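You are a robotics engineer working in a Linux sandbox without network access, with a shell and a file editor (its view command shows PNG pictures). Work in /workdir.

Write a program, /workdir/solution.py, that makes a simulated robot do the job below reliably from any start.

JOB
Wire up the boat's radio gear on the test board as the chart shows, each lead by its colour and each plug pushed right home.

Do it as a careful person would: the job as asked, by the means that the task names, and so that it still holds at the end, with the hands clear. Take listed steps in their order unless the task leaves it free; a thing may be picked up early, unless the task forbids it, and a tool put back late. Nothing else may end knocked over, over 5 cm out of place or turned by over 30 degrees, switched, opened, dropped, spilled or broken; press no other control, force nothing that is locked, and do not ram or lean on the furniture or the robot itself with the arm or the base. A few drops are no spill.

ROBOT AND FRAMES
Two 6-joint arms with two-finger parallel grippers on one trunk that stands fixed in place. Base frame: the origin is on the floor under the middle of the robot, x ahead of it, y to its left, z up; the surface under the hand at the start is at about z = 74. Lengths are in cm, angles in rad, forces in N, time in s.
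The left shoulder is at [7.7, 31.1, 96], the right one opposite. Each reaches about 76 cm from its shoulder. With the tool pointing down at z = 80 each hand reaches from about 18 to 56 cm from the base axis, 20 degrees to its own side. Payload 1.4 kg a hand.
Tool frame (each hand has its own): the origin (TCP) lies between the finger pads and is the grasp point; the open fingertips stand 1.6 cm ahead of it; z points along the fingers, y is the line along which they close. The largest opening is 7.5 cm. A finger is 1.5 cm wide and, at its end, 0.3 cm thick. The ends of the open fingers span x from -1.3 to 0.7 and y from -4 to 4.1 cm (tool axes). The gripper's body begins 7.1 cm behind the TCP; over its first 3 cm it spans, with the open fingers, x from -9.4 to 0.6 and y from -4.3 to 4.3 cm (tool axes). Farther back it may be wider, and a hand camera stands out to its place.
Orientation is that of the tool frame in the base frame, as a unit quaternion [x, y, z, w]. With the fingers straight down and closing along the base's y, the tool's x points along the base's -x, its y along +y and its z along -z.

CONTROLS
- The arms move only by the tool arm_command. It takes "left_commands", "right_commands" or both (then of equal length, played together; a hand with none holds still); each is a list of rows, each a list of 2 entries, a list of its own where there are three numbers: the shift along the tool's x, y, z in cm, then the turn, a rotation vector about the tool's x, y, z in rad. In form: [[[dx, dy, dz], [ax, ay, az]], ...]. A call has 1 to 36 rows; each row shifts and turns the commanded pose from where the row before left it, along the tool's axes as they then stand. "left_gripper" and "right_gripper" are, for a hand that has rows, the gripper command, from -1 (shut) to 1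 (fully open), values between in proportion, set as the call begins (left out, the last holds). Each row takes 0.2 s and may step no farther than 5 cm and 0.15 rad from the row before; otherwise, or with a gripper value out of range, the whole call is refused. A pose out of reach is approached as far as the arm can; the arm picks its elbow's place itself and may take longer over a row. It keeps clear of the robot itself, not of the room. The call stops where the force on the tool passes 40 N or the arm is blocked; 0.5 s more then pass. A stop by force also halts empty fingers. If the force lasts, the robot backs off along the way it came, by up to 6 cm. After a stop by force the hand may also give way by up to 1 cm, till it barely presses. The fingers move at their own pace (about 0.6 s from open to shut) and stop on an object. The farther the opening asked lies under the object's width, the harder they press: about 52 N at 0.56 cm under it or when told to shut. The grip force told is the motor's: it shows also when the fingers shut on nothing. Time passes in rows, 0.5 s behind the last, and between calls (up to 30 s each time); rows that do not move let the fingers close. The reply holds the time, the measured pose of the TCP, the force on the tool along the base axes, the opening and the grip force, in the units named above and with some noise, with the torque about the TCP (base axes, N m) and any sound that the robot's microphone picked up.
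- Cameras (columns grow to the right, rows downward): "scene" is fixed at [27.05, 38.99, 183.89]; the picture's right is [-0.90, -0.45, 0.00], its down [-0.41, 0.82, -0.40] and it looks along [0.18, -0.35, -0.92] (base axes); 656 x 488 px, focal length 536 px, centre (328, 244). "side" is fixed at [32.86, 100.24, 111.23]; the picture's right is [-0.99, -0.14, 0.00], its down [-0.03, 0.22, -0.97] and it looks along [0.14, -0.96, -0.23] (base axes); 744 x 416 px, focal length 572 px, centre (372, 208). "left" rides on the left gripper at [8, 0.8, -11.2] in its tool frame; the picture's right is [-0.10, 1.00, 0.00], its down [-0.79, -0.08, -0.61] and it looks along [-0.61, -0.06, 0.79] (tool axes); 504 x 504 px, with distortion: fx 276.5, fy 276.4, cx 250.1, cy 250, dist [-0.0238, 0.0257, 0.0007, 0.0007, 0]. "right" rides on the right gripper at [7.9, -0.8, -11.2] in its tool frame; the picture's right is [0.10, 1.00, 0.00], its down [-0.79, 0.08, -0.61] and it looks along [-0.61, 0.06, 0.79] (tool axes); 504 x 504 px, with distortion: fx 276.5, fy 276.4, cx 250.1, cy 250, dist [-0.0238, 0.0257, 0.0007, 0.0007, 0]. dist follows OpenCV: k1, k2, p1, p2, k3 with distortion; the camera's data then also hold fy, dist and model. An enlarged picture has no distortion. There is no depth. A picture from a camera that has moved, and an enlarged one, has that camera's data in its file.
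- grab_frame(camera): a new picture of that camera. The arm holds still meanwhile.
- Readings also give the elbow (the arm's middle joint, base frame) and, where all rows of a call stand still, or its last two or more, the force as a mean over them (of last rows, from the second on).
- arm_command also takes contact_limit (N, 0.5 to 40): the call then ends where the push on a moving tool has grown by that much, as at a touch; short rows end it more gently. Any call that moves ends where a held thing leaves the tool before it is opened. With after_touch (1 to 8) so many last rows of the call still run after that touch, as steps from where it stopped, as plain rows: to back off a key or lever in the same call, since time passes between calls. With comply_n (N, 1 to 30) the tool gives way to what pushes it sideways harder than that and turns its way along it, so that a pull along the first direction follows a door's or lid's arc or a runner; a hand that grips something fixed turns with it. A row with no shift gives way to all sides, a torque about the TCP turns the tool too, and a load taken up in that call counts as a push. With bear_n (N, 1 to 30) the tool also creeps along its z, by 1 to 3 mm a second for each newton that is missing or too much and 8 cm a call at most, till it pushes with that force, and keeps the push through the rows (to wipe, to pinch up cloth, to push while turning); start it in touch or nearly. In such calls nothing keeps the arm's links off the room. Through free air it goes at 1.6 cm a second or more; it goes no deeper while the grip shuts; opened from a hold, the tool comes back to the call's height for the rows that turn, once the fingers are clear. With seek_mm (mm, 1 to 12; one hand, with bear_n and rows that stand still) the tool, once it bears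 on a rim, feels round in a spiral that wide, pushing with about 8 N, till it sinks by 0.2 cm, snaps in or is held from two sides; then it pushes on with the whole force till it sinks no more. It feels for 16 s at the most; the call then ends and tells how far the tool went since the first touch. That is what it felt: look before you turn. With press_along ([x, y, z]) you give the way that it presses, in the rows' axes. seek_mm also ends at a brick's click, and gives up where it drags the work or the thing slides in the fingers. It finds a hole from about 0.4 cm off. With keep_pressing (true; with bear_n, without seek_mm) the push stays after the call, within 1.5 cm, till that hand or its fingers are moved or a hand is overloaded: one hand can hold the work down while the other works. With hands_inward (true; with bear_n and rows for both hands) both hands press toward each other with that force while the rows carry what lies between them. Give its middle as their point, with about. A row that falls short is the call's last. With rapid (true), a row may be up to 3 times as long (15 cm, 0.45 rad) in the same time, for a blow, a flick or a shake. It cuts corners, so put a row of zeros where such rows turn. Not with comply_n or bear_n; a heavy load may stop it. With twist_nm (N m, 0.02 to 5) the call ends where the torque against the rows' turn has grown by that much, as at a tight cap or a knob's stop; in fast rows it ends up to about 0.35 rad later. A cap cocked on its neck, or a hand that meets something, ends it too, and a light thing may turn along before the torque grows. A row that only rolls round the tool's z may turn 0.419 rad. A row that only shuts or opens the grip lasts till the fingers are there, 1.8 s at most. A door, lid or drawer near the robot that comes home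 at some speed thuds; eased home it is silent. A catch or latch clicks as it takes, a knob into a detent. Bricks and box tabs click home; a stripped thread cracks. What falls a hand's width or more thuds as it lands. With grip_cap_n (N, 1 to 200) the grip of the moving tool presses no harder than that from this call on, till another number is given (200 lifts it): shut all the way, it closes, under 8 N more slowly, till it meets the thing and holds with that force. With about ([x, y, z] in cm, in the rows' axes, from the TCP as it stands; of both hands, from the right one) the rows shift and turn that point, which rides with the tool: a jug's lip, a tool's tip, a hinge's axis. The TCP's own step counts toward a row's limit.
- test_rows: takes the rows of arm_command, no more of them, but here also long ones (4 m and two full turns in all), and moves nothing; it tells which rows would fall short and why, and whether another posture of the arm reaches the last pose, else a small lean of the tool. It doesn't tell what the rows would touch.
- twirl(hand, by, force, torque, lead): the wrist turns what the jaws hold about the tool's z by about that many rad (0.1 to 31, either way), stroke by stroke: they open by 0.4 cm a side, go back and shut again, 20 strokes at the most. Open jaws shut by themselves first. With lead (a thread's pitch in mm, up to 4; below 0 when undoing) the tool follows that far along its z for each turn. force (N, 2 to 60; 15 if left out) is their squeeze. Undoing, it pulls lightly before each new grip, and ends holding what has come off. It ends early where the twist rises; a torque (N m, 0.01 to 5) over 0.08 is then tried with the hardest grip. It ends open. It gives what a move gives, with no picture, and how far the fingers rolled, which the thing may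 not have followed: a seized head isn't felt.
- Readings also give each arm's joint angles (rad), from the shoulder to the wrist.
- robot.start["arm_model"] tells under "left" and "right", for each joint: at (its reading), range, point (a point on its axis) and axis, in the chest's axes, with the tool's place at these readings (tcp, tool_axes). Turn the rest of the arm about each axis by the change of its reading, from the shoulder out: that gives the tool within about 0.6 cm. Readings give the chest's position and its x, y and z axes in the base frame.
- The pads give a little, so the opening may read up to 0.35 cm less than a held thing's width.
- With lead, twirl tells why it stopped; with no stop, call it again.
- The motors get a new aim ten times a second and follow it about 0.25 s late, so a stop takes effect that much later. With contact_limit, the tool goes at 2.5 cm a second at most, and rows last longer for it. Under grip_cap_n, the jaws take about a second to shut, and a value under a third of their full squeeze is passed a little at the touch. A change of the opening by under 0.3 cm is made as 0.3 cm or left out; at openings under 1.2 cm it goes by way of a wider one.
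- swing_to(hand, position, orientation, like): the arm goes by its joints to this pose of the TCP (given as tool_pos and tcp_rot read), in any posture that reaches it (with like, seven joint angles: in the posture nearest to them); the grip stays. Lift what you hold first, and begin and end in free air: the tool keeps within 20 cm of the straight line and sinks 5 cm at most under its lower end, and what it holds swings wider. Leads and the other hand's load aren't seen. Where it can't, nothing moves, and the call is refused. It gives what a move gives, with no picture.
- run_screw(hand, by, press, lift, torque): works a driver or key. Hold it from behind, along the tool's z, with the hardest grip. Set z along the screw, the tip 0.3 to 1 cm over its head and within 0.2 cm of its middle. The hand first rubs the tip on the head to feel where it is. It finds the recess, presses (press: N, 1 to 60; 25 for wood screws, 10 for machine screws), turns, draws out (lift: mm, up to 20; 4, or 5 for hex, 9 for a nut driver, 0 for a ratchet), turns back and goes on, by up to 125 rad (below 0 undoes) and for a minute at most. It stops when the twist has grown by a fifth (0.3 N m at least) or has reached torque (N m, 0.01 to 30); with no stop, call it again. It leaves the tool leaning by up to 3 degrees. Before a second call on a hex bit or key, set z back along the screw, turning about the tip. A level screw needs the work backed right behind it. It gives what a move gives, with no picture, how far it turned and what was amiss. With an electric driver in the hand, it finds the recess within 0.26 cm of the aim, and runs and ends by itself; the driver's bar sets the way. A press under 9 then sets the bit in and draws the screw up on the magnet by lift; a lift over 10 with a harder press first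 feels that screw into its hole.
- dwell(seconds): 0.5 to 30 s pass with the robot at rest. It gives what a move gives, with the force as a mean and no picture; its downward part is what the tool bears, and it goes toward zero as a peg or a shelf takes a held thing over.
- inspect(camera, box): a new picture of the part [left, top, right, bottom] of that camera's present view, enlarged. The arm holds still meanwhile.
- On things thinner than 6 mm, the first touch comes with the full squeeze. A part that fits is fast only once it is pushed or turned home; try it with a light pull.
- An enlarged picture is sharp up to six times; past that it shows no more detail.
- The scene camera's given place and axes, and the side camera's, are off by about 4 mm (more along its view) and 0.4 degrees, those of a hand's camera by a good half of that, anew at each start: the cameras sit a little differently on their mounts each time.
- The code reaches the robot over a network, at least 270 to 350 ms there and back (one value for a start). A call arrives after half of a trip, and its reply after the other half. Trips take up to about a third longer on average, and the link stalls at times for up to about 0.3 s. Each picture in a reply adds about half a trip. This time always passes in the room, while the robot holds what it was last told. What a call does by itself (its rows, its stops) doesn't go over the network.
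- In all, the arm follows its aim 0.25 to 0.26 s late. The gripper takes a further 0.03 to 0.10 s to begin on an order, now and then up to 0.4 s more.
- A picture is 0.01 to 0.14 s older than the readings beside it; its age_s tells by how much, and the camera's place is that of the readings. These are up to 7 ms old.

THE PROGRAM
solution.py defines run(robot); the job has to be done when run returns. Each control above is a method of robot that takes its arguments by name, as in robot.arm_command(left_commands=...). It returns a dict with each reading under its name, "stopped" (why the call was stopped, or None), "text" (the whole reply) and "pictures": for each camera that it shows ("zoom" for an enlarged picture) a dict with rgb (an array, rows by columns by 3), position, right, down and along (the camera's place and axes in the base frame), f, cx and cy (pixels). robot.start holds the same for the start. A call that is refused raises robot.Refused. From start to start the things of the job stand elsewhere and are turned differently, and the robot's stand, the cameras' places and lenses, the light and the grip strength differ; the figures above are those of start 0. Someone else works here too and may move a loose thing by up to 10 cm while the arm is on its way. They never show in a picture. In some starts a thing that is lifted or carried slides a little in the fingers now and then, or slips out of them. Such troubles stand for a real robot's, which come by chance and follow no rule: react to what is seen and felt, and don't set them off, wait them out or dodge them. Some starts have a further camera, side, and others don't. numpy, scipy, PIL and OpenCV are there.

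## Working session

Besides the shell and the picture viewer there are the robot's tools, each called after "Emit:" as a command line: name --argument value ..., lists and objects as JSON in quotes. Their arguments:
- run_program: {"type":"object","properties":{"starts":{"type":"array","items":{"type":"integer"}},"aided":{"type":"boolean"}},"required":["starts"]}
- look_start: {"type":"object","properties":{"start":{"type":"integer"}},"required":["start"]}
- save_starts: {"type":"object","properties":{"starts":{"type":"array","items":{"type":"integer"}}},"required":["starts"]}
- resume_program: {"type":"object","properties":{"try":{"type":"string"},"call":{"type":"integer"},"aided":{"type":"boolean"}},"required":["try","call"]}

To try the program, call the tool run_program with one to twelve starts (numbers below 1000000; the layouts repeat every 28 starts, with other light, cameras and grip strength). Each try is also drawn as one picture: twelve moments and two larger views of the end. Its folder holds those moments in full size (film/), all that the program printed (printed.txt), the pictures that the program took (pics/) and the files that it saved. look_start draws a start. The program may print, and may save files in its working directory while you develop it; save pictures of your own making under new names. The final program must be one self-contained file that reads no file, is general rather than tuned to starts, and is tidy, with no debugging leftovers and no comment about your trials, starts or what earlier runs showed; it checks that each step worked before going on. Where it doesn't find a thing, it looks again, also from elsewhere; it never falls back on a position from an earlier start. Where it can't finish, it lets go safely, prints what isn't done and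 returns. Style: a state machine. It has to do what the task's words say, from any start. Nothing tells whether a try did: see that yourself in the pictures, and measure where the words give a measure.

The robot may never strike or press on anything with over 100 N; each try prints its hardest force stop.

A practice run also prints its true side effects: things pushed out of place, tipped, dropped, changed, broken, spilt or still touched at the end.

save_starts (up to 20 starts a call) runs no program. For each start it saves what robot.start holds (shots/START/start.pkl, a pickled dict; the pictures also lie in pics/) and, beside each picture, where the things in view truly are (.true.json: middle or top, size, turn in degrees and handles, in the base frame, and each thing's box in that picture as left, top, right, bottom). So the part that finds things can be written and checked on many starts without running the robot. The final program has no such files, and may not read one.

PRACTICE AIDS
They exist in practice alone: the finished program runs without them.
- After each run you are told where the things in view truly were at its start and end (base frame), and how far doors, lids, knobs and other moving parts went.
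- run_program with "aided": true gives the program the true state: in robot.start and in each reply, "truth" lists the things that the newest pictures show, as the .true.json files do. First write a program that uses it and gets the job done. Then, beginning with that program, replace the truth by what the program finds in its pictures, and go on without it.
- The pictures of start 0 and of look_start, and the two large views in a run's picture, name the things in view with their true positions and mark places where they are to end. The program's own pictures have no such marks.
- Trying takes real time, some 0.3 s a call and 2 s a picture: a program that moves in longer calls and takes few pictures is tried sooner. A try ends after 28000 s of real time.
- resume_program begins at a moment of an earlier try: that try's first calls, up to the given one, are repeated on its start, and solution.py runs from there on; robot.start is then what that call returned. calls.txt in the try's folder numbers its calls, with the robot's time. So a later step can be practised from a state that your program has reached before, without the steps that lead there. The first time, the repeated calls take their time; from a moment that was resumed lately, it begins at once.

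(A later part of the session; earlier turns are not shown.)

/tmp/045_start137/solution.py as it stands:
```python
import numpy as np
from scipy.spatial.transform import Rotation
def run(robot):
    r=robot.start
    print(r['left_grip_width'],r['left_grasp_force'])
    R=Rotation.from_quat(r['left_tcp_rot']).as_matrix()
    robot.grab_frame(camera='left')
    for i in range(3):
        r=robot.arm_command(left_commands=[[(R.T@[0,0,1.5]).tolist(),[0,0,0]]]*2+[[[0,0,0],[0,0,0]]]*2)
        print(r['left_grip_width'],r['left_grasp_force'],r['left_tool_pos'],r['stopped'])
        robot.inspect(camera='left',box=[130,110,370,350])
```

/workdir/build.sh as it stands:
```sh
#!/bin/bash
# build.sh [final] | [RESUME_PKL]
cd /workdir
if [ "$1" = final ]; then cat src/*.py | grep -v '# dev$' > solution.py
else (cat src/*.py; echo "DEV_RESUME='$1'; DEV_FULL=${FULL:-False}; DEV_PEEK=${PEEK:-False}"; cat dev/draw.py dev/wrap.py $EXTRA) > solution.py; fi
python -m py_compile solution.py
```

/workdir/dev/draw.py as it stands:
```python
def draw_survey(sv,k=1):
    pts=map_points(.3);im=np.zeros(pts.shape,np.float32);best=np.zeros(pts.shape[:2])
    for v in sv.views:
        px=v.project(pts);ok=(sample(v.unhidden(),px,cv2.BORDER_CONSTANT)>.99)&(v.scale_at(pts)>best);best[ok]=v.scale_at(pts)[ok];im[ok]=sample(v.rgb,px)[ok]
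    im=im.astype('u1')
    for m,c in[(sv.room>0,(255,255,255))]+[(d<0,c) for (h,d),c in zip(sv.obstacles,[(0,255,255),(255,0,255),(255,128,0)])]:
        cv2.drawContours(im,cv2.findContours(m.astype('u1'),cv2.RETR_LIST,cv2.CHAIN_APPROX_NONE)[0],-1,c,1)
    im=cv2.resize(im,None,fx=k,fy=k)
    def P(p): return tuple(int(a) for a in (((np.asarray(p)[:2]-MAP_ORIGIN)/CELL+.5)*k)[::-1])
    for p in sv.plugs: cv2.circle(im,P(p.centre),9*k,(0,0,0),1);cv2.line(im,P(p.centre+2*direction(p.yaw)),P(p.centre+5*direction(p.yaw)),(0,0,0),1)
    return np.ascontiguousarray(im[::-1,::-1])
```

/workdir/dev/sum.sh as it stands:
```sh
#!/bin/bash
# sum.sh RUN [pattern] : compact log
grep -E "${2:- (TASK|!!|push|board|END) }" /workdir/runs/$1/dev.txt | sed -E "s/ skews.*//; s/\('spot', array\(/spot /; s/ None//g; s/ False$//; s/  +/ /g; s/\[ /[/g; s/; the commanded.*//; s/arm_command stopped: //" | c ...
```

```bash
cd /workdir && cat src/e_job.py
```

```text
# ---------------------------------------------------------------------------- the job
LOOKOUTS = [(-21, 24, 27), (-21, 15, 29), (-17, 31, 29), (-24, 9, 30)]      # of the left hand
# How much of a seated plug's cord the hands keep away from, by the looks that showed nothing to do.
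RAISED_SPANS = (10, 10, 7, 7, 4)
MOST_DISPLACEMENT = 0.6           # of a plug that is home, as a picture shows it
MOST_ROUNDS = 45
FAIR_COST = 4.0       # a plug that is more awkward to take than this is laid out anew first
PLUG_WIDTHS = (0.85, 1.3)         # what the opening reads with a plug alone in the fingers
CORD_WIDTHS = (-np.inf, 0.45)     # and with a cord
PUSH_FORCES = (15, 18, 21)
HOLD_FORCE = 22
PUSH_ROWS = np.arange(33)         # one push: both forces rise and fall within a single call
PUSH_RAMP = np.interp(PUSH_ROWS, (0, 4, 11, 25, 32), (0, 0.2, 1, 1, 0))[:, None]
HOLD_RAMP = np.interp(PUSH_ROWS, (0, 7, 26, 32), (0, 1, 1, 0))[:, None]
MOST_STRAIN = 18.0    # how far the steadying hand may be aimed beyond the board's top
MOST_TOWING_LAG = 3.5     # a hand that trails its aim by more than this is held back by the lead
MOST_PEELING_LAG = 11.0
SLACK_LAG = 2.5           # while it trails by more than this, the board still lies on the lead,
PEELING_LIFTS = [(3, 12, 0), (0, 17, 7), (-1, 21, 14)]    # and the hand goes on up: x, z, pitch
AIM_OFFSETS = [(0, 0.25), (0, 0.5), (0.25, 0.35), (-0.25, 0.35), (0, 0)]   # y and z


class Job:
    """The state machine. Each state is a method that returns the next state:

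    look_over -> choose -> hover -> descend -> take -> lay_down -> look_over, or
    take -> carry -> sight_board -> steady_board -> approach -> line_up -> push_home -> let_go
    -> look_over, and after the last plug let_go -> check_plugs -> finish.
    A setback in any state leads to recover.
    """

    def __init__(self, robot):
        self.rig = Rig(robot)
        self.seated = {}          # socket: colour of the plug that is home in it
        self.askew = set()        # sockets whose plugs did not look home at the last check
        self.survey = None
        self.task = None
        self.carrying = False
        self.hold = None          # the held plug's frame in the hand's
        self.holding = None       # the pose of the hand that steadies the board
        self.firmness = 1.0       # the share of its full press that this hand can give
        self.socket = None        # where the socket was last sighted
        self.lag = 0.0
        self.misses = 0           # of the held plug
        self.stumbles = 0         # since the last look over the table
        self.blind_looks = 0      # that showed nothing to do, in a row
        self.rounds = 0
        self.partings = 0
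        self.origin = None        # where what the hand holds was taken from
        self.tried = []           # all tasks so far
        self.efforts = dict.fromkeys(CHART, 0)    # tasks since a lead's last plug went home

    def run(self, state=None):
        state = state or self.look_over
        while state:
            dev_state(self, state)  # dev
            try:
                state = state()
            except (Setback, ValueError) as setback:      # the latter: a fit without data
                dev('!!', _tb.format_exc()) if isinstance(setback, ValueError) else 0  # dev
                print(f'{state.__name__}: {setback}')
                self.stumbles += 1
                state = (None if state == self.finish else
                         self.recover if self.stumbles < 6 else self.finish)
        self.report()

    def report(self):
        home = set(self.seated) - self.askew
        missing = [f'{colour} ({len(set(sockets) - home)} not home)'
                   for colour, sockets in CHART.items() if set(sockets) - home]
        print('Not done: ' + ', '.join(missing) if missing else 'All eight plugs are home.')

    @property
    def arm(self):
        return self.task.grip.arm

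    @property
    def helper(self):
        return self.rig.other(self.arm)

    # ------------------------------------------------------------------------ looking
    def park(self, arm):
        sign, board = SIDES[arm.side], self.rig.board
        aside = sign * max(34, 35 + sign * board[1, 3])
        arm.swing(inverse(board) @ hand_pose([28, aside, 101], 0, rad(15)))

    def view_of_board(self, arm):
        view = arm.look()
        expected = view.tool
        fits = [(fit_board(view, expected, 1), view.tool)] if self.survey else []
        if not fits or fits[0][0] < 0.75:
            view.tool = expected
            search_board(view, 16, 0.35)
            fits.append((refit_board(view, 3), view.tool))
        share, view.tool = max(fits, key=lambda fit: fit[0])
        dev('view', arm.side, share)  # dev
        if share < 0.55:
            raise Setback('the board does not show')
        return view

    def views_from(self, place, yaw, pitch):
        """The board as the left hand sees it from this pose, and the right from the mirrored."""
        arms = self.rig.arms
        for arm in sorted(arms, key=lambda arm: SIDES[arm.side] * arm.pose[1, 3]):
            sign = SIDES[arm.side]
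            arm.swing(hand_pose(np.multiply(place, [1, sign, 1]), yaw * sign, pitch))
            arm.opening = 0
        self.rig.play({arm: [arm.aim] * 4 for arm in arms})
        return [self.view_of_board(arm) for arm in arms]

    def check_plugs(self):
        """Looks whether all plugs are still square in their sockets."""
        self.task = None
        views = self.views_from((-21, 17, 27), rad(-20), rad(28))
        self.askew = {socket for socket, colour in self.seated.items()
                      if displacement(views, seated_plug(colour, socket)) > MOST_DISPLACEMENT}
        return self.look_over if self.askew else self.finish

    def look_over(self):
        """Looks at the board and the table with both hands."""
        rig = self.rig
        place = LOOKOUTS[(self.blind_looks + max(0, self.stumbles - 1)) % len(LOOKOUTS)]
        views = self.views_from(place, 0, rad(15))

        def misfit(board):
            skews = [inverse(arm.reading) @ on_table(*board) @ view.tool
                     for arm, view in zip(rig.arms, views)]
            return np.concatenate([np.r_[(apply(skew, SKEW_PIVOT) - SKEW_PIVOT) / 0.5,
                                         rotation_of(skew) / 0.05] for skew in skews])

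        rig.board = on_table(*best_fit(misfit, [*rig.board[:2, 3], 0]))
        for arm, view in zip(rig.arms, views):
            arm.believe(view.tool)
        rig.walls.append(find_wall(views[1], rig.board))
        rig.wall = np.median(rig.walls)
        span = RAISED_SPANS[min(self.blind_looks, len(RAISED_SPANS) - 1)]
        self.survey = Survey(views, self.seated, rig.board, rig.wall, self.survey, span)
        self.seated, self.stumbles, self.task = dict(self.survey.seated), 0, None
        dev_survey(self)  # dev
        return self.choose

    def choose(self):
        """Picks the next task, lead by lead; a lead that gives trouble waits for the others.
        The long yellow lead is drawn aside first, so that it and the blue one do not get
        under each other's loops; blue goes before green if it lies where green is laid out."""
        self.rounds += 1
        if len(self.seated) == 2 * len(CHART) or self.rounds > MOST_ROUNDS:
            return self.finish
        if self.partings < 3:
            self.task = Lead(self.survey, self.rig, 'yellow').parting_task()
            if self.task:
                dev_task(self.task)  # dev
                self.partings += 1
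                return self.hover
        order = ['green', 'blue', 'yellow', 'red']
        if any(plug.colour == 'blue' and plug.centre[1] > 3 for plug in self.survey.plugs):
            order[:2] = 'blue', 'green'
        for colour in sorted(order, key=lambda colour: self.efforts[colour] // 4):
            if not set(CHART[colour]) <= set(self.seated):
                self.task = Lead(self.survey, self.rig, colour).next_task(
                    FAIR_COST + 1.5 * self.efforts[colour], self.tried)
                if self.task:
                    dev_task(self.task)  # dev
                    self.tried.append(self.task)
                    self.efforts[colour] += 1
                    self.blind_looks = 0
                    return self.hover
        self.blind_looks += 1
        return self.look_over if self.blind_looks < 2 * len(LOOKOUTS) else self.finish

    # ------------------------------------------------------------------------ taking
    def find_below(self):
        """Where the piece lies that the hand hovers over; its height may be misjudged too."""
        piece = self.task.piece
        view = self.arm.look([piece.centre + UP * 0.8], 6)
        if piece.remainder:
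            found = find_cord(view, piece)
            if found:
                return found
            raise Setback(f'the {piece.colour} cord is not where it was')
        offsets, fits = np.arange(-3, 3.1, 0.2), []
        for height in (0, 1.2, -1.2, 2.4):
            places = piece.centre + np.array([[x, y, height] for x in offsets for y in offsets])
            for found in find_plugs(view, piece.colour, places)[:2]:
                state, share = fit_plug(view, piece.colour, np.r_[found.centre, found.yaw, 0],
                                        np.array([1, 1, 0.5, 0.3, 0.05]))
                if abs(wrap(state[3] - piece.yaw)) < 0.7:
                    fits.append((share, state))
            if fits and max(share for share, _ in fits) > 0.7:
                break
        share, state = max(fits, key=lambda fit: fit[0], default=(0, None))
        dev('hover', share, share and state[:3] - piece.centre, share and np.degrees([wrap(state[3] - piece.yaw), state[4]]))  # dev
        if share < 0.35:
            raise Setback(f'the {piece.colour} plug is not where it was')
        dip = np.clip(-1.3 * (state[4] + 0.04), 0, 0.5)
        return Plug(piece.colour, state[:3], state[3], dip=dip)

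    def hover(self):
        """Brings the open hand over the piece, and finds it anew from there."""
        arm, task = self.arm, self.task
        self.park(self.helper)
        goal = task.goal
        arm.swing(lifted(goal, 16))
        arm.opening = task.grip.opening
        arm.move(lifted(goal, HOVER + 2))
        self.lag = arm.lag_at(lifted(goal, HOVER + 2))
        arm.move(lifted(goal, HOVER), step=1, lag=self.lag)
        task.piece = self.find_below()
        task.grip = task.grip.adapted(task.piece)
        return self.descend

    def descend(self):
        """Settles the fingers just above the piece, then lowers them till they feel the table."""
        arm, goal = self.arm, self.task.goal
        for run in range(4):
            arm.move(lifted(goal, HOVER), lifted(goal, 1.8), step=1, lag=self.lag)
            self.lag = self.lag + arm.lag_at(lifted(goal, 1.8))
            error = np.linalg.norm((arm.pose - lifted(goal, 1.8))[:3, 3])
            dev('above', arm.pose[:3, 3] - lifted(goal, 1.8)[:3, 3])  # dev
            if error < 0.3 + 0.05 * run:
                break
        if error > 1:
            raise Setback('the hand does not get to the plug')
        aim, firm = goal, 6 if self.task.piece.remainder else 3
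        for depth in (0.7, 1.3, 1.9, 2.5):
            dab = [lifted(aim, height - depth) for height in (0, 0, 0.4)]
            arm.move(*dab, step=0.5, lag=self.lag)
            dev('down', arm.pose[:3, 3] - goal[:3, 3], self.rig.reply[arm.side + '_contact_force'])  # dev
            error = (arm.pose - goal)[:3, 3]
            if arm.support > (firm if error[2] > 0.35 - depth else 8):
                break
            aim = frame(error * [-0.6, -0.6, 0]) @ aim
        return self.take

    def take(self):
        """Shuts the fingers, lifts a little, and checks what they hold."""
        arm, piece, grip, goal = self.arm, self.task.piece, self.task.grip, self.task.goal
        try:
            arm.set_opening(0)
        except Stop:
            arm.set_opening(0)
        dev('shut', arm.pose[:3, 3] - goal[:3, 3], arm.width)  # dev
        least, most = CORD_WIDTHS if piece.remainder else PLUG_WIDTHS
        if arm.width < most:
            self.carrying = True
            self.origin = replace(piece, yaw=piece.yaw + grip.twist)
            arm.move(lifted(goal, 4), step=1.5, lag=self.lag)
        if not least < arm.width < most:
            raise Setback(f'the fingers have not got it alone (opening {arm.width} cm)')
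        if piece.remainder and not self.holds_cord():
            raise Setback('the cord does not show between the fingers')
        if self.task.spot:
            return self.lay_down
        self.hold = inverse(grip.pose(np.zeros(3), 0))
        if not self.check_hold():
            raise Setback('the plug does not show between the fingers')
        return self.carry

    def holds_cord(self):
        """The pads give by about as much as a cord is thick, so only a picture tells."""
        return shows_held_cord(self.arm.look([self.arm.pose[:3, 3]], 4), self.task.piece.colour)

    @property
    def held_ends(self):
        """Where the two ends of the held plug are."""
        return apply(self.arm.pose @ self.hold, [-1.6 * EX, 2.2 * EX])

    def check_hold(self, view=None):
        """Measures how the plug sits in the fingers, and whether it can be plugged so.
        False if the picture does not tell."""
        arm, grip = self.arm, self.task.grip
        if not PLUG_WIDTHS[0] < arm.width < PLUG_WIDTHS[1]:
            raise Setback(f'the fingers do not hold the plug alone (opening {arm.width} cm)')
        view = view or arm.look(self.held_ends, 1.2)
        pose, view.tool = view.tool, grip.pose(np.zeros(3), 0)
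        last = view.tool @ self.hold
        start = np.r_[last[:3, 3], np.arctan2(last[1, 0], last[0, 0]), np.arcsin(last[2, 0])]
        state, share = fit_plug(view, self.task.piece.colour, np.zeros(5),
                                np.array([0.6, 0.15, 0.2, 0.08, 0.15]), start, held=True)
        dev('hold', state[:3], np.degrees(state[3:]), share, arm.width)  # dev
        hold, view.tool = inverse(view.tool) @ plug_frame(state), pose
        if share < 0.35:
            return False
        if not (2.5 * max(0, state[4] - 0.05) - 0.72 < state[0] < 1.0 and -0.22 < state[4] < 0.33):
            raise Setback('the plug sits badly in the fingers')
        self.hold = hold
        return True

    def lay_down(self):
        """Carries what the hand holds to its spot, and lets go of it on the table."""
        arm, task = self.arm, self.task
        poses = route(task.grip, task.piece, task.spot, task.summits)
        if len(task.summits) > 1:
            arm.tow(poses[:2], MOST_PEELING_LAG)
            for onward, up, pitch in PEELING_LIFTS:
                higher = frame([onward, 0, up]) @ poses[1] @ turned(-EY * rad(pitch))
                if arm.trailing > SLACK_LAG and arm.margin(higher) > 0.03:
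                    arm.tow([higher], MOST_PEELING_LAG)
            poses = poses[2:]
        arm.tow(poses, MOST_TOWING_LAG)
        goal, lag = task.grip.pose(task.spot.centre, task.spot.yaw), arm.lag_at(poses[-1])
        arm.move(lifted(goal, 1.5), lifted(goal, -0.8), step=(1.5, 0.5), lag=lag)
        dev('laid', arm.pose[:3, 3] - goal[:3, 3], arm.width, self.rig.reply[arm.side + '_contact_force'])  # dev
        if np.linalg.norm((arm.pose - goal)[:3, 3]) > 4:
            raise Setback('the hand does not get to the spot')
        arm.set_opening(2.8)
        self.carrying = False
        arm.move(lifted(goal, 3), lifted(goal, 15), step=(1, 3), lag=lag, rest=0)
        return self.look_over

    # ------------------------------------------------------------------------ plugging
    @property
    def pin(self):
        """The tip of the held plug's pin, in the hand's frame."""
        return apply(self.hold, EX * (BODY_LENGTH / 2 + PIN_LENGTH[self.task.piece.colour]))

    def facing(self, point):
        """The hand's pose that has the pin's tip at a point and square to the board."""
        upright = hand_pose(np.zeros(3), 0, self.task.grip.pitch)
        axis = upright[:3, :3] @ self.hold[:3, 0]
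        return frame(point) @ turned(np.cross(axis, EX)) @ upright @ frame(-self.pin)

    def carry(self):
        """Lifts the plug over the other leads to before its socket."""
        arm = self.arm
        gate = self.facing([-GATE_GAP, self.task.socket, CARRY_HEIGHT])
        high = lifted(arm.pose, CARRY_HEIGHT - apply(arm.pose, self.pin)[2])
        arm.move(high, frame(EX * min(0, -8 - high[0, 3])) @ high, gate, rest=3)
        return self.sight_board

    def sight_board(self):
        """Measures anew, in this posture, where the hand is before the board."""
        view = self.arm.look()
        share = refit_board(view, 0.5)
        dev('gate', share, view.tool[:3, 3] - self.arm.pose[:3, 3], np.degrees(rotation_of(view.tool @ inverse(self.arm.pose))))  # dev
        if share < 0.35:
            raise Setback('the board is not where it was')
        self.arm.believe(view.tool)
        self.check_hold()
        return self.steady_board

    def steady_board(self):
        """Sets the other hand's shut fingers on the board."""
        helper = self.helper
        self.holding = holding_pose(self.survey, helper, self.task.socket)
        helper.swing(lifted(self.holding, 11))
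        helper.move(lifted(self.holding, 4), step=2)
        helper.move(lifted(self.holding, -0.7), step=1, lag=helper.lag_at(lifted(self.holding, 4)))
        dev('holder', apply(helper.pose, FINGER_HEEL) - apply(self.holding, FINGER_HEEL), apply(self.holding, FINGER_HEEL))  # dev
        self.socket, self.lag = socket_point(self.task.socket), 0.0
        self.misses, self.firmness = 0, 1.0
        return self.approach

    def pin_offset(self):
        return apply(self.arm.pose, self.pin) - self.socket

    def sight_socket(self, span):
        """Measures the plug in the fingers and the socket's ring in one picture."""
        points = [*self.held_ends, self.socket - UP * span, self.socket + UP * span]
        view = self.arm.look(points, 1.2 + span / 2)
        self.check_hold(view)
        guess = search_ring(view, self.socket, span) if span else self.socket
        centre, share = fit_ring(view, guess)
        dev('ring', centre - socket_point(self.task.socket), share)  # dev
        if share > 0.27:
            self.socket = centre
        return share

    def approach(self):
        """Brings the pin before its socket, so that the ring shows between the fingers."""
        rise = (self.task.grip.pose(np.zeros(3), 0) @ self.hold)[2, 0]
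        aside = [-RUN_UP_GAP, 0.3 * self.arm.camera_mount[1, 3], 3 * min(0, rise) - 0.1]
        for span, least in ((0.9, 0.5), (0.9, 0.45), (1.4, 0.4), (0.9, 0.3)):
            goal = self.facing(self.socket + aside)
            self.arm.move(frame(-EX * 1.5) @ goal, goal, step=(1.5, 0.5), lag=self.lag)
            self.lag = self.lag + self.arm.lag_at(goal)
            dev('first', self.pin_offset())  # dev
            if self.sight_socket(span) > least:
                return self.line_up
        raise Setback('the socket does not show')

    @property
    def target(self):
        return self.socket + np.r_[0, AIM_OFFSETS[self.misses]]

    def line_up(self):
        """Runs the pin up to the socket, again and again, until it comes to rest before it."""
        arm, sighted = self.arm, False
        for run in range(10):
            goal = self.facing(self.target - EX * READY_GAP)
            start = frame(EX * (READY_GAP - RUN_UP_GAP)) @ goal
            arm.move(start, goal, step=(0.7, 0.3), lag=self.lag)
            self.lag = self.lag + arm.lag_at(goal) * (0.9 if run < 2 else 0.6)
            if not sighted and np.linalg.norm((apply(arm.pose, self.pin) - self.target)[1:]) < 0.3:
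                self.sight_socket(0)
                sighted = True
            error = apply(arm.pose, self.pin) - self.target
            dev('run', error)  # dev
            if sighted and np.linalg.norm(error[1:]) < 0.12 + 0.003 * run ** 2 + 0.005 * run:
                return self.push_home
        raise Setback('the pin does not come to rest before its socket')

    def bearing(self):
        """What to add to the steadying hand's aim so that it bears on the board."""
        helper, heading = self.helper, unit(self.holding[:3, 2] * [1, 1, 0])
        force = HOLD_FORCE * (-UP - 0.2 * heading - 0.1 * EX)
        press = helper.push(self.holding, FINGER_HEEL, force)
        for share in np.linspace(1, 0.4, 13):
            aim = tool_pose(helper.side, helper.aim + share * press)
            if (np.linalg.norm((aim - helper.reading)[:3, 3]) < MOST_STRAIN
                    and helper.room_before_stand(aim) > 0.5):
                break
        return share * press

    def rocking(self, tip):
        """What to add to the aim, row by row, to rock the hand about the pin's tip, mostly
        nose up, so that the pin does not jam as the soft wrist gives."""
        goal = self.facing(tip)
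        turns = [rad([0, -3 - 3.5 * np.sin(phase), 2 * np.cos(phase)])
                 for phase in (PUSH_ROWS - 8) * np.pi / 4]
        aims = [self.arm.solve(frame(tip) @ turned(turn) @ frame(-tip) @ goal) for turn in turns]
        return np.array(aims) - self.arm.solve(goal)

    def push_home(self):
        """Pushes, harder each time, while the other hand bears on the board, till it snaps."""
        arm, helper, colour = self.arm, self.helper, self.task.piece.colour
        tip = self.target + EX * 0.6
        goal, ready = self.facing(tip), self.facing(self.target - EX * READY_GAP)
        arm.move(goal, step=0.25, lag=arm.aim - arm.solve(ready), rest=0)
        inside, steadying, press, rocking = arm.aim, helper.aim, self.bearing(), self.rocking(tip)
        for force in PUSH_FORCES:
            earlier = len(self.rig.heard)
            pushes = PUSH_RAMP * (rocking + arm.push(goal, self.pin, (EX - 0.1 * UP) * force))
            presses = HOLD_RAMP * press * self.firmness
            try:
                self.rig.play({arm: list(inside + pushes), helper: list(steadying + presses)})
            except Stop as stop:
                self.rig.play({arm: [inside], helper: [steadying]})
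                if helper.side in str(stop):
                    self.firmness *= 0.8
            dev('push', force, self.pin_offset(), self.rig.heard[earlier:], apply(helper.pose, FINGER_HEEL) - apply(self.holding, FINGER_HEEL))  # dev
            if any(sound in self.rig.heard[earlier:] for sound in ('snap', 'click')):
                self.seated[self.task.socket], self.efforts[colour] = colour, 0
                self.askew.discard(self.task.socket)
                return self.let_go
            depth, *astray = self.pin_offset()
            if apply(helper.pose, FINGER_HEEL)[0] < 0.6:
                raise Setback('the steadying hand has slipped')
            if depth > PIN_LENGTH[colour] + 0.6:
                raise Setback('the board gives way')
            if depth < -0.5:
                sight = self.socket - apply(arm.pose, arm.camera_mount[:3, 3])
                self.socket = self.socket + sight * (depth + 0.2) / sight[0]
            if depth < 0.35 or np.linalg.norm(astray) > 0.8:
                break
        self.misses += 1
        if self.misses == len(AIM_OFFSETS):
            raise Setback(f'the {colour} plug does not go home')
        return self.approach

    def let_go(self):
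        """Opens the fingers round the seated plug and lifts both hands off."""
        arm, pose = self.arm, self.arm.pose
        arm.move(pose, lag=self.lag, rest=0)
        arm.set_opening(2.6)
        self.carrying = False
        arm.move(frame([-0.6, 0, 3]) @ pose, frame([-4, 0, 15]) @ pose, step=(1, 3), lag=self.lag,
                 rest=0)
        self.helper.move(lifted(self.holding, 11), rest=0)
        self.holding = None
        return self.check_plugs if len(self.seated) == 2 * len(CHART) else self.look_over

    # ------------------------------------------------------------------------ setbacks
    def back_off(self, arm, height, give=0.5):
        """Draws a hand back from the board's face, which may have given way, and lifts it."""
        pose = arm.pose
        if -7 < pose[0, 3] < give and abs(pose[1, 3]) < 27 and pose[2, 3] < SOCKET_HEIGHT + 3:
            pose = frame(EX * (-7 - pose[0, 3])) @ pose
        arm.move(pose, lifted(pose, max(0, height - pose[2, 3])), step=(1, 2.5))

    def recover(self):
        """Brings the hands clear; what a hand still holds is laid down in the open."""
        task = self.task
        self.carrying = (self.carrying and self.stumbles < 4
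                         and (self.arm.width > 0.05 or task.piece.remainder and self.holds_cord()))
        if self.carrying:
            self.back_off(self.arm, 6, give=8)
        elif task:
            self.arm.set_opening(2.8)
            self.back_off(self.arm, 16)
        if self.holding is not None:
            self.holding = None
            self.back_off(self.helper, 18)
            self.park(self.helper)
        if not self.carrying:
            return self.look_over
        grip = replace(task.grip, twist=0.0)
        held = self.arm.pose @ inverse(grip.pose(np.zeros(3), 0))
        below = np.r_[held[:2, 3], BODY_RADIUS] + EX * max(0, 6 - self.survey.inland(held[:3, 3]))
        piece = Plug(task.piece.colour, below, np.arctan2(held[1, 0], held[0, 0]))
        lead = Lead(self.survey, self.rig, piece.colour)
        plan = not task.spot and lead.laying_task(piece, grip, lead.far_end(task.piece))
        spot = plan.spot if plan else piece if task.spot is self.origin else self.origin
        self.task = Task(piece, grip, 0, spot=spot)
        dev_task(self.task)  # dev
        return self.lay_down

    def finish(self):
        """Leaves both hands empty and clear of the board."""
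        for arm in self.rig.arms:
            if arm.width > 0.1:
                arm.set_opening(2.8)
            self.back_off(arm, 16)
            self.park(arm)


def run(robot):
    Job(robot).run()
```

```bash
cd /workdir && ls runs | tail -30; ls runs/$(ls runs | tail -1)
```

```text
056_start426
056_start434
056_start435
056_start436
056_start442
056_start447
057_start448
057_start450
057_start451
057_start452
057_start453
057_start455
057_start456
057_start457
057_start458
057_start459
057_start460
057_start461
058_start463
058_start464
058_start465
058_start466
058_start468
058_start469
058_start471
058_start473
058_start474
058_start476
058_start488
058_start501
calls.txt
dev.txt
film
film.png
log.pkl
map00.png
map01.png
map02.png
map03.png
map04.png
map05.png
map06.png
map07.png
map08.png
map09.png
map10.png
pics
printed.txt
solution.py
state0.pkl
state131.pkl
state163.pkl
state201.pkl
state236.pkl
state24.pkl
state268.pkl
state301.pkl
state335.pkl
state59.pkl
state95.pkl
```

```bash
cd /workdir && W=130 bash dev/sum.sh 058_start464 ' (TASK|!!|END|STOPPED) ' | head -70; echo; W=130 bash dev/sum.sh 058_start488 ' (TASK|!!|END|STOPPED) ' | head -50; df -h /workdir | tail -1
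```

```text
5 TASK yellow [-12.2 -24. ] -90.00 right [20. 0. 12.] False 3.20 cost 4.78 socket spot [-10.2, -40. ]), -84) ()
26 TASK blue [-8. 18.6] 90.00 left [35. 0. -12.] False 3.20 cost 0.62 socket 12.00 ()
71 TASK green [-10.2 26. ] -174.00 left [20. 0. 0.] True 3.20 cost 4.86 socket spot [-8.8, -5. ]), -108) [[-3.0, 30.0, 26.0], [-28
111 TASK green [-8. -5.2] -132.00 left [35. 0. 24.] False 3.20 cost 3.64 socket 23.20 ()
121 !! take: the fingers have not got it alone (opening 0.0 cm)
128 TASK green [-8.2 -5.2] -126.00 left [35. 0. 24.] False 3.20 cost 5.36 socket 23.20 ()
139 !! take: the fingers have not got it alone (opening 0.0 cm)
146 TASK green [-16.4 25.6] 144.00 left [20. 0. 0.] True 3.20 cost 8.91 socket spot [-15.8, 28.6]), 96) ()
170 TASK blue [-7.2 -15.6] -54.00 left [35. 0. 0.] False 3.20 cost 0.12 socket 5.80 ()
208 TASK yellow [-13. -0.4] 90.00 right [35. 0. 0.] False 3.20 cost 2.17 socket 0.80 ()
241 TASK yellow [-12. -31.8] -72.00 right [35. 0. 0.] False 3.20 cost 0.08 socket -22.65 ()
278 TASK red [-7.4 -31.4] -162.00 right [20. 0. 0.] True 3.20 cost 5.83 socket spot [-15.8, 0.6]), 132) [[-3.0, -28.0, 26.0], [-25
310 TASK red [1.6 -29.2] -84.00 right [10. 0. 0.] False 3.20 cost 7.94 socket spot [-6. , -34.4]), -72) ()
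333 TASK red [-5.8 -34.6] -78.00 right [20. 0. 0.] False 3.20 cost 9.74 socket spot [-7.4, -30.2]), -60) ()
354 TASK red [-6.8 -30.6] -66.00 right [35. 0. 0.] False 3.20 cost 7.34 socket -13.05 ()
388 TASK red [-5.49 -16.67] 134.00 right [15. 0. 12.] True 2.40 cost 8.27 socket spot [-6.8 , -33.33]), -72) () 3.25
393 !! hover: the red cord is not where it was
400 TASK red [-5.78 -5.22] 165.00 right [15. 0. 0.] True 3.20 cost 11.63 socket spot [-8.53, -26.6 ]), -72) () 10.25
432 TASK red [-16.09 -17.26] -167.00 right [15. 0. 24.] True 3.20 cost 18.71 socket spot [-7.69, -18.29]), -84) [[-1.0, -13.0, 16.
459 TASK red [-4.18 -18.73] -6.00 right [15. 0. 0.] False 2.40 cost 20.31 socket spot [-5.36, -10.21]), 108) [[-6.0, -13.0, 12.0]]
488 TASK green [-16.6 28.4] 102.00 left [35. 0. 0.] False 3.20 cost 2.67 socket 23.20 ()
522 TASK green [-12.59 8.43] -59.00 left [15. 0. 0.] False 2.40 cost 11.70 socket spot [-13.38, 18.85]), 96) [[-1.0, 23.0, 16.0]] 
556 TASK green [-6.6 28.2] 36.00 left [35. 0. 0.] False 3.20 cost 0.00 socket 17.00 ()
633 TASK red [-11.8 -8.6] 168.00 right [20. 0. 0.] True 3.20 cost 10.75 socket spot [-7.4, -33. ]), -72) ()
660 TASK red [-9.6 -31.4] -114.00 left [42. 14. 12.] False 3.20 cost 4.26 socket -4.20 ()
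669 !! descend: the hand does not get to the plug
676 TASK red [-9.6 -31.4] -114.00 left [42. 14. 12.] False 3.20 cost 6.03 socket -4.20 ()
689 !! take: the plug does not show between the fingers
690 TASK red [-6.84 -31.93] -107.00 left [42. 14. 0.] False 3.20 cost 0 socket spot [-9.13, -32.55]), -107) ()
694 !! lay_down: the lead is caught
695 TASK red [-6.9 -31.62] -108.00 left [42. 14. 0.] False 3.20 cost 0 socket spot [-6.9 , -31.62]), -108) ()
698 !! lay_down: the lead is caught
699 TASK red [-6.75 -32.36] -107.00 left [42. 14. 0.] False 3.20 cost 0 socket spot [-9.13, -32.55]), -107) ()
711 TASK red [-9.2 -31.2] -114.00 left [42. 14. 12.] False 3.20 cost 12.65 socket -4.20 ()
722 !! take: the plug does not show between the fingers
723 TASK red [-6.65 -32.5 ] -106.00 left [42. 14. 0.] False 3.20 cost 0 socket spot [-8.77, -32.79]), -105) ()
735 TASK red [-9. -31.6] -114.00 right [10. 0. 24.] False 3.20 cost 16.87 socket spot [-6. , -38.6]), -72) ()
756 TASK red [-4.6 -32.8] -108.00 right [35. 0. 24.] False 3.20 cost 4.07 socket -4.20 ()
793 !! All eight plugs are home.
793 END real 2608

5 TASK yellow [-11.8 -20.2] -84.00 right [20. 0. 12.] False 3.20 cost 3.53 socket spot [-11.6, -40. ]), -84) ()
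29 TASK blue [-10.2 18.8] 96.00 right [35. 0. 0.] False 3.20 cost 1.30 socket 5.80 ()
81 TASK green [-13.2 30.2] -180.00 left [20. 0. 0.] True 3.20 cost 5.17 socket spot [-8.8, -5. ]), -144) [[-3.0, 31.0, 26.0], [-28
116 TASK green [-6.2 27.2] 114.00 left [35. 0. -24.] False 3.20 cost 1.91 socket 23.20 ()
151 TASK green [-9.4 -6. ] -60.00 left [35. 0. 0.] False 3.20 cost 1.36 socket 17.00 ()
163 !! take: the plug sits badly in the fingers
164 TASK green [-10.44 -5.88] -59.00 left [35. 0. 0.] False 3.20 cost 0 socket spot [-15.8, 7.6]), -108) ()
179 TASK green [-15.6 9. ] -54.00 left [35. 0. 0.] False 3.20 cost 0.10 socket 17.00 ()
212 TASK blue [-4.8 -19.2] -42.00 left [42. 0. 0.] False 3.20 cost 0.79 socket 12.00 ()
245 TASK yellow [-11.4 -38.8] -84.00 right [35. 0. 0.] False 3.20 cost 1.69 socket -22.65 ()
290 TASK yellow [-15.2 5.8] 60.00 right [35. 0. 0.] False 3.20 cost 0.45 socket 0.80 ()
370 !! push_home: the yellow plug does not go home
373 TASK yellow [-5.83 0.27] 1.00 right [35. 0. 0.] False 3.20 cost 0 socket spot [-15.8, 6.2]), 108) ()
391 TASK yellow [-16. 3.2] 72.00 right [35. 0. 0.] False 3.20 cost 0.45 socket 0.80 ()
428 TASK red [-8.6 -31.8] -180.00 right [20. 0. 0.] True 3.20 cost 5.32 socket spot [-15.8, 3.4]), 132) [[-3.0, -30.0, 26.0], [-25
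463 TASK red [-13.6 2.8] 90.00 right [35. 0. 0.] False 3.20 cost 3.13 socket -4.20 ()
474 !! take: the plug sits badly in the fingers
475 TASK red [-13.97 4.36] 89.00 right [35. 0. 0.] False 3.20 cost 0 socket spot [-15.8, 3.4]), 84) ()
487 TASK red [-15. 1.8] 84.00 right [35. 0. 0.] False 3.20 cost 1.16 socket -4.20 ()
521 STOPPED arm_command stopped in row 12 (left hand): the arm was blocked (hand on something outside)
531 TASK red [-4.2 -32. ] -48.00 right [35. 0. 0.] False 3.20 cost 0.14 socket -13.05 ()
571 !! All eight plugs are home.
571 END real 2104
/dev/vda        252G   26G   57G  31% /
```

```bash
cd /workdir && ./build.sh final && grep -nE 'dev\(|dev_|_tb|DEV_|pickle|open\(|\.save|imwrite|truth' solution.py; awk 'length>100' solution.py | wc -l; wc -l solution.py; python -m pyflakes solution.py 2>&1 | head; sed -n 1,60p solution.py; grep -nE -i 'start [0-9]|layout|trial|run [0-9]|earlier run|tries' solution.py
```

```text
0
1996 solution.py
python3.13: No module named pyflakes
"""Wires the radio gear on the test board: finds the board and the leads with the hand
cameras, takes each plug, and pushes it home while the other hand holds the board down."""
from dataclasses import dataclass, replace
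from itertools import product

import cv2
import numpy as np
from scipy import ndimage
from scipy.optimize import least_squares
from scipy.spatial.transform import Rotation

# ---------------------------------------------------------------------------- the things
# Board frame: origin on the table under the middle of the socket face, x into the board,
# y to the left, z up. Lengths are in cm, angles in rad, forces in N.
TABLE_HEIGHT = 74.0
BOARD_BOXES = np.array([              # least and greatest corner
    [0, -26.5, 0.3, 10.0, 26.5, 2.1],     # wooden base
    [0, 20.85, 2.1, 7.5, 25.7, 7.05],     # servo
    [0, 9.7, 2.1, 6.6, 19.4, 6.6],        # receiver
    [0, -6.6, 2.1, 7.5, 8.1, 7.0],        # controller
    [0, -18.05, 2.1, 7.0, -8.1, 6.8],     # battery
    [0, -25.75, 2.1, 7.5, -19.8, 6.5]])   # motor
BOARD_FITTINGS = np.array([
    [5.0, 21.0, 7.0, 7.5, 25.5, 8.3],     # servo horn
    [4.7, 10.5, 6.6, 6.3, 13.5, 12.5],    # aerial
    [4.0, -3.0, 7.0, 7.5, 4.5, 8.2],      # cooling fins
    [3.2, -24.2, 6.5, 10.0, -21.4, 9.4]])  # motor can
SOCKET_HEIGHT = 3.7
RING_RADIUS = 0.611
CHART = {                             # each lead's two sockets, by their y
    'blue': (12.0, 5.8),                  # receiver THROTTLE, controller SIGNAL
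    'yellow': (0.8, -22.65),              # controller MOTOR, motor INPUT
    'green': (23.2, 17.0),                # servo INPUT, receiver RUDDER
    'red': (-4.2, -13.05)}                # controller BATTERY, battery OUTPUT
PIN_LENGTH = {'yellow': 1.0, 'blue': 1.4, 'green': 1.4, 'red': 1.0}
CORD_LENGTH = {'yellow': 37.0, 'blue': 32.0, 'green': 32.0, 'red': 32.0}
BODY_LENGTH, BODY_RADIUS, RELIEF_LENGTH, CORD_RADIUS = 2.7, 0.6, 0.9, 0.19

# Colours as (log brightness, log red/green, log blue/green), relative to the table's.
LEAD_SHADES = {'yellow': (0.25, -1.1), 'blue': (-0.5, 0.8), 'green': (-0.7, -0.45),
               'red': (1.25, -0.03)}
BOARD_SHADES = np.array([             # each box's sides, each box's top, then the table
    [-0.92, 0.23, -0.37], [-1.3, 0.02, -0.02], [-1.0, 0, 0], [-1.1, 0.6, -0.05],
    [-1.14, -0.16, 0.33], [-1.27, -0.13, -0.15],
    [-0.6, 0.19, -0.29], [-0.6, 0, 0.03], [-0.27, -0.04, 0.07], [-0.66, 0.85, -0.09],
    [-0.54, -0.49, 0.59], [-0.8, -0.28, -0.25], [-0.25, 0, 0]])
SHADE_WEIGHTS = np.array([0.35, 1, 1])

# ---------------------------------------------------------------------------- the robot
SIDES = {'left': 1, 'right': -1}
JOINT_MIN = np.array([-2.583, -1.536, 0.035, -1.536, 0.035, -2.059])
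JOINT_MAX = np.array([3.019, 2.059, 3.054, 1.536, 3.107, 2.059])
JOINT_STIFFNESS = np.array([8000, 8000, 8000, 1000, 1000, 1000.0])      # N cm / rad
UPPER_ARM, FOREARM, FOREARM_BEND = 26.4, 25.224, np.arctan2(6, 24.5)
FULL_OPENING = 7.5
FINGER_HEEL = np.array([0.7, 0, 1.6])     # lowest corner of the fingers when they lean forward
FINGER_SECTIONS = [(1.6, -0.8, 0.3), (-1, -2.7, 0.95), (-3, -4.2, 1.8),      # z, front x,
                   (-5.3, -6.8, 2.6), (-7, -9.4, 2.6)]                       # thickness
STAND_CORNER = np.array([14.0, 85.5])      # x and z of the front top edge of the robot's stand
HAND_EXTREMES = np.array([[8, 0, -11.2, 2.5], [-4.4, 0, -16.6, 5], [-9.4, 4.3, -8, 0.5],
280:    entries = np.minimum(low, high)
281:    near, far = entries.max(-1), np.maximum(low, high).min(-1)
284:    top = np.take_along_axis(entries.argmax(-1), box[..., None], -1)[..., 0] == 2
```

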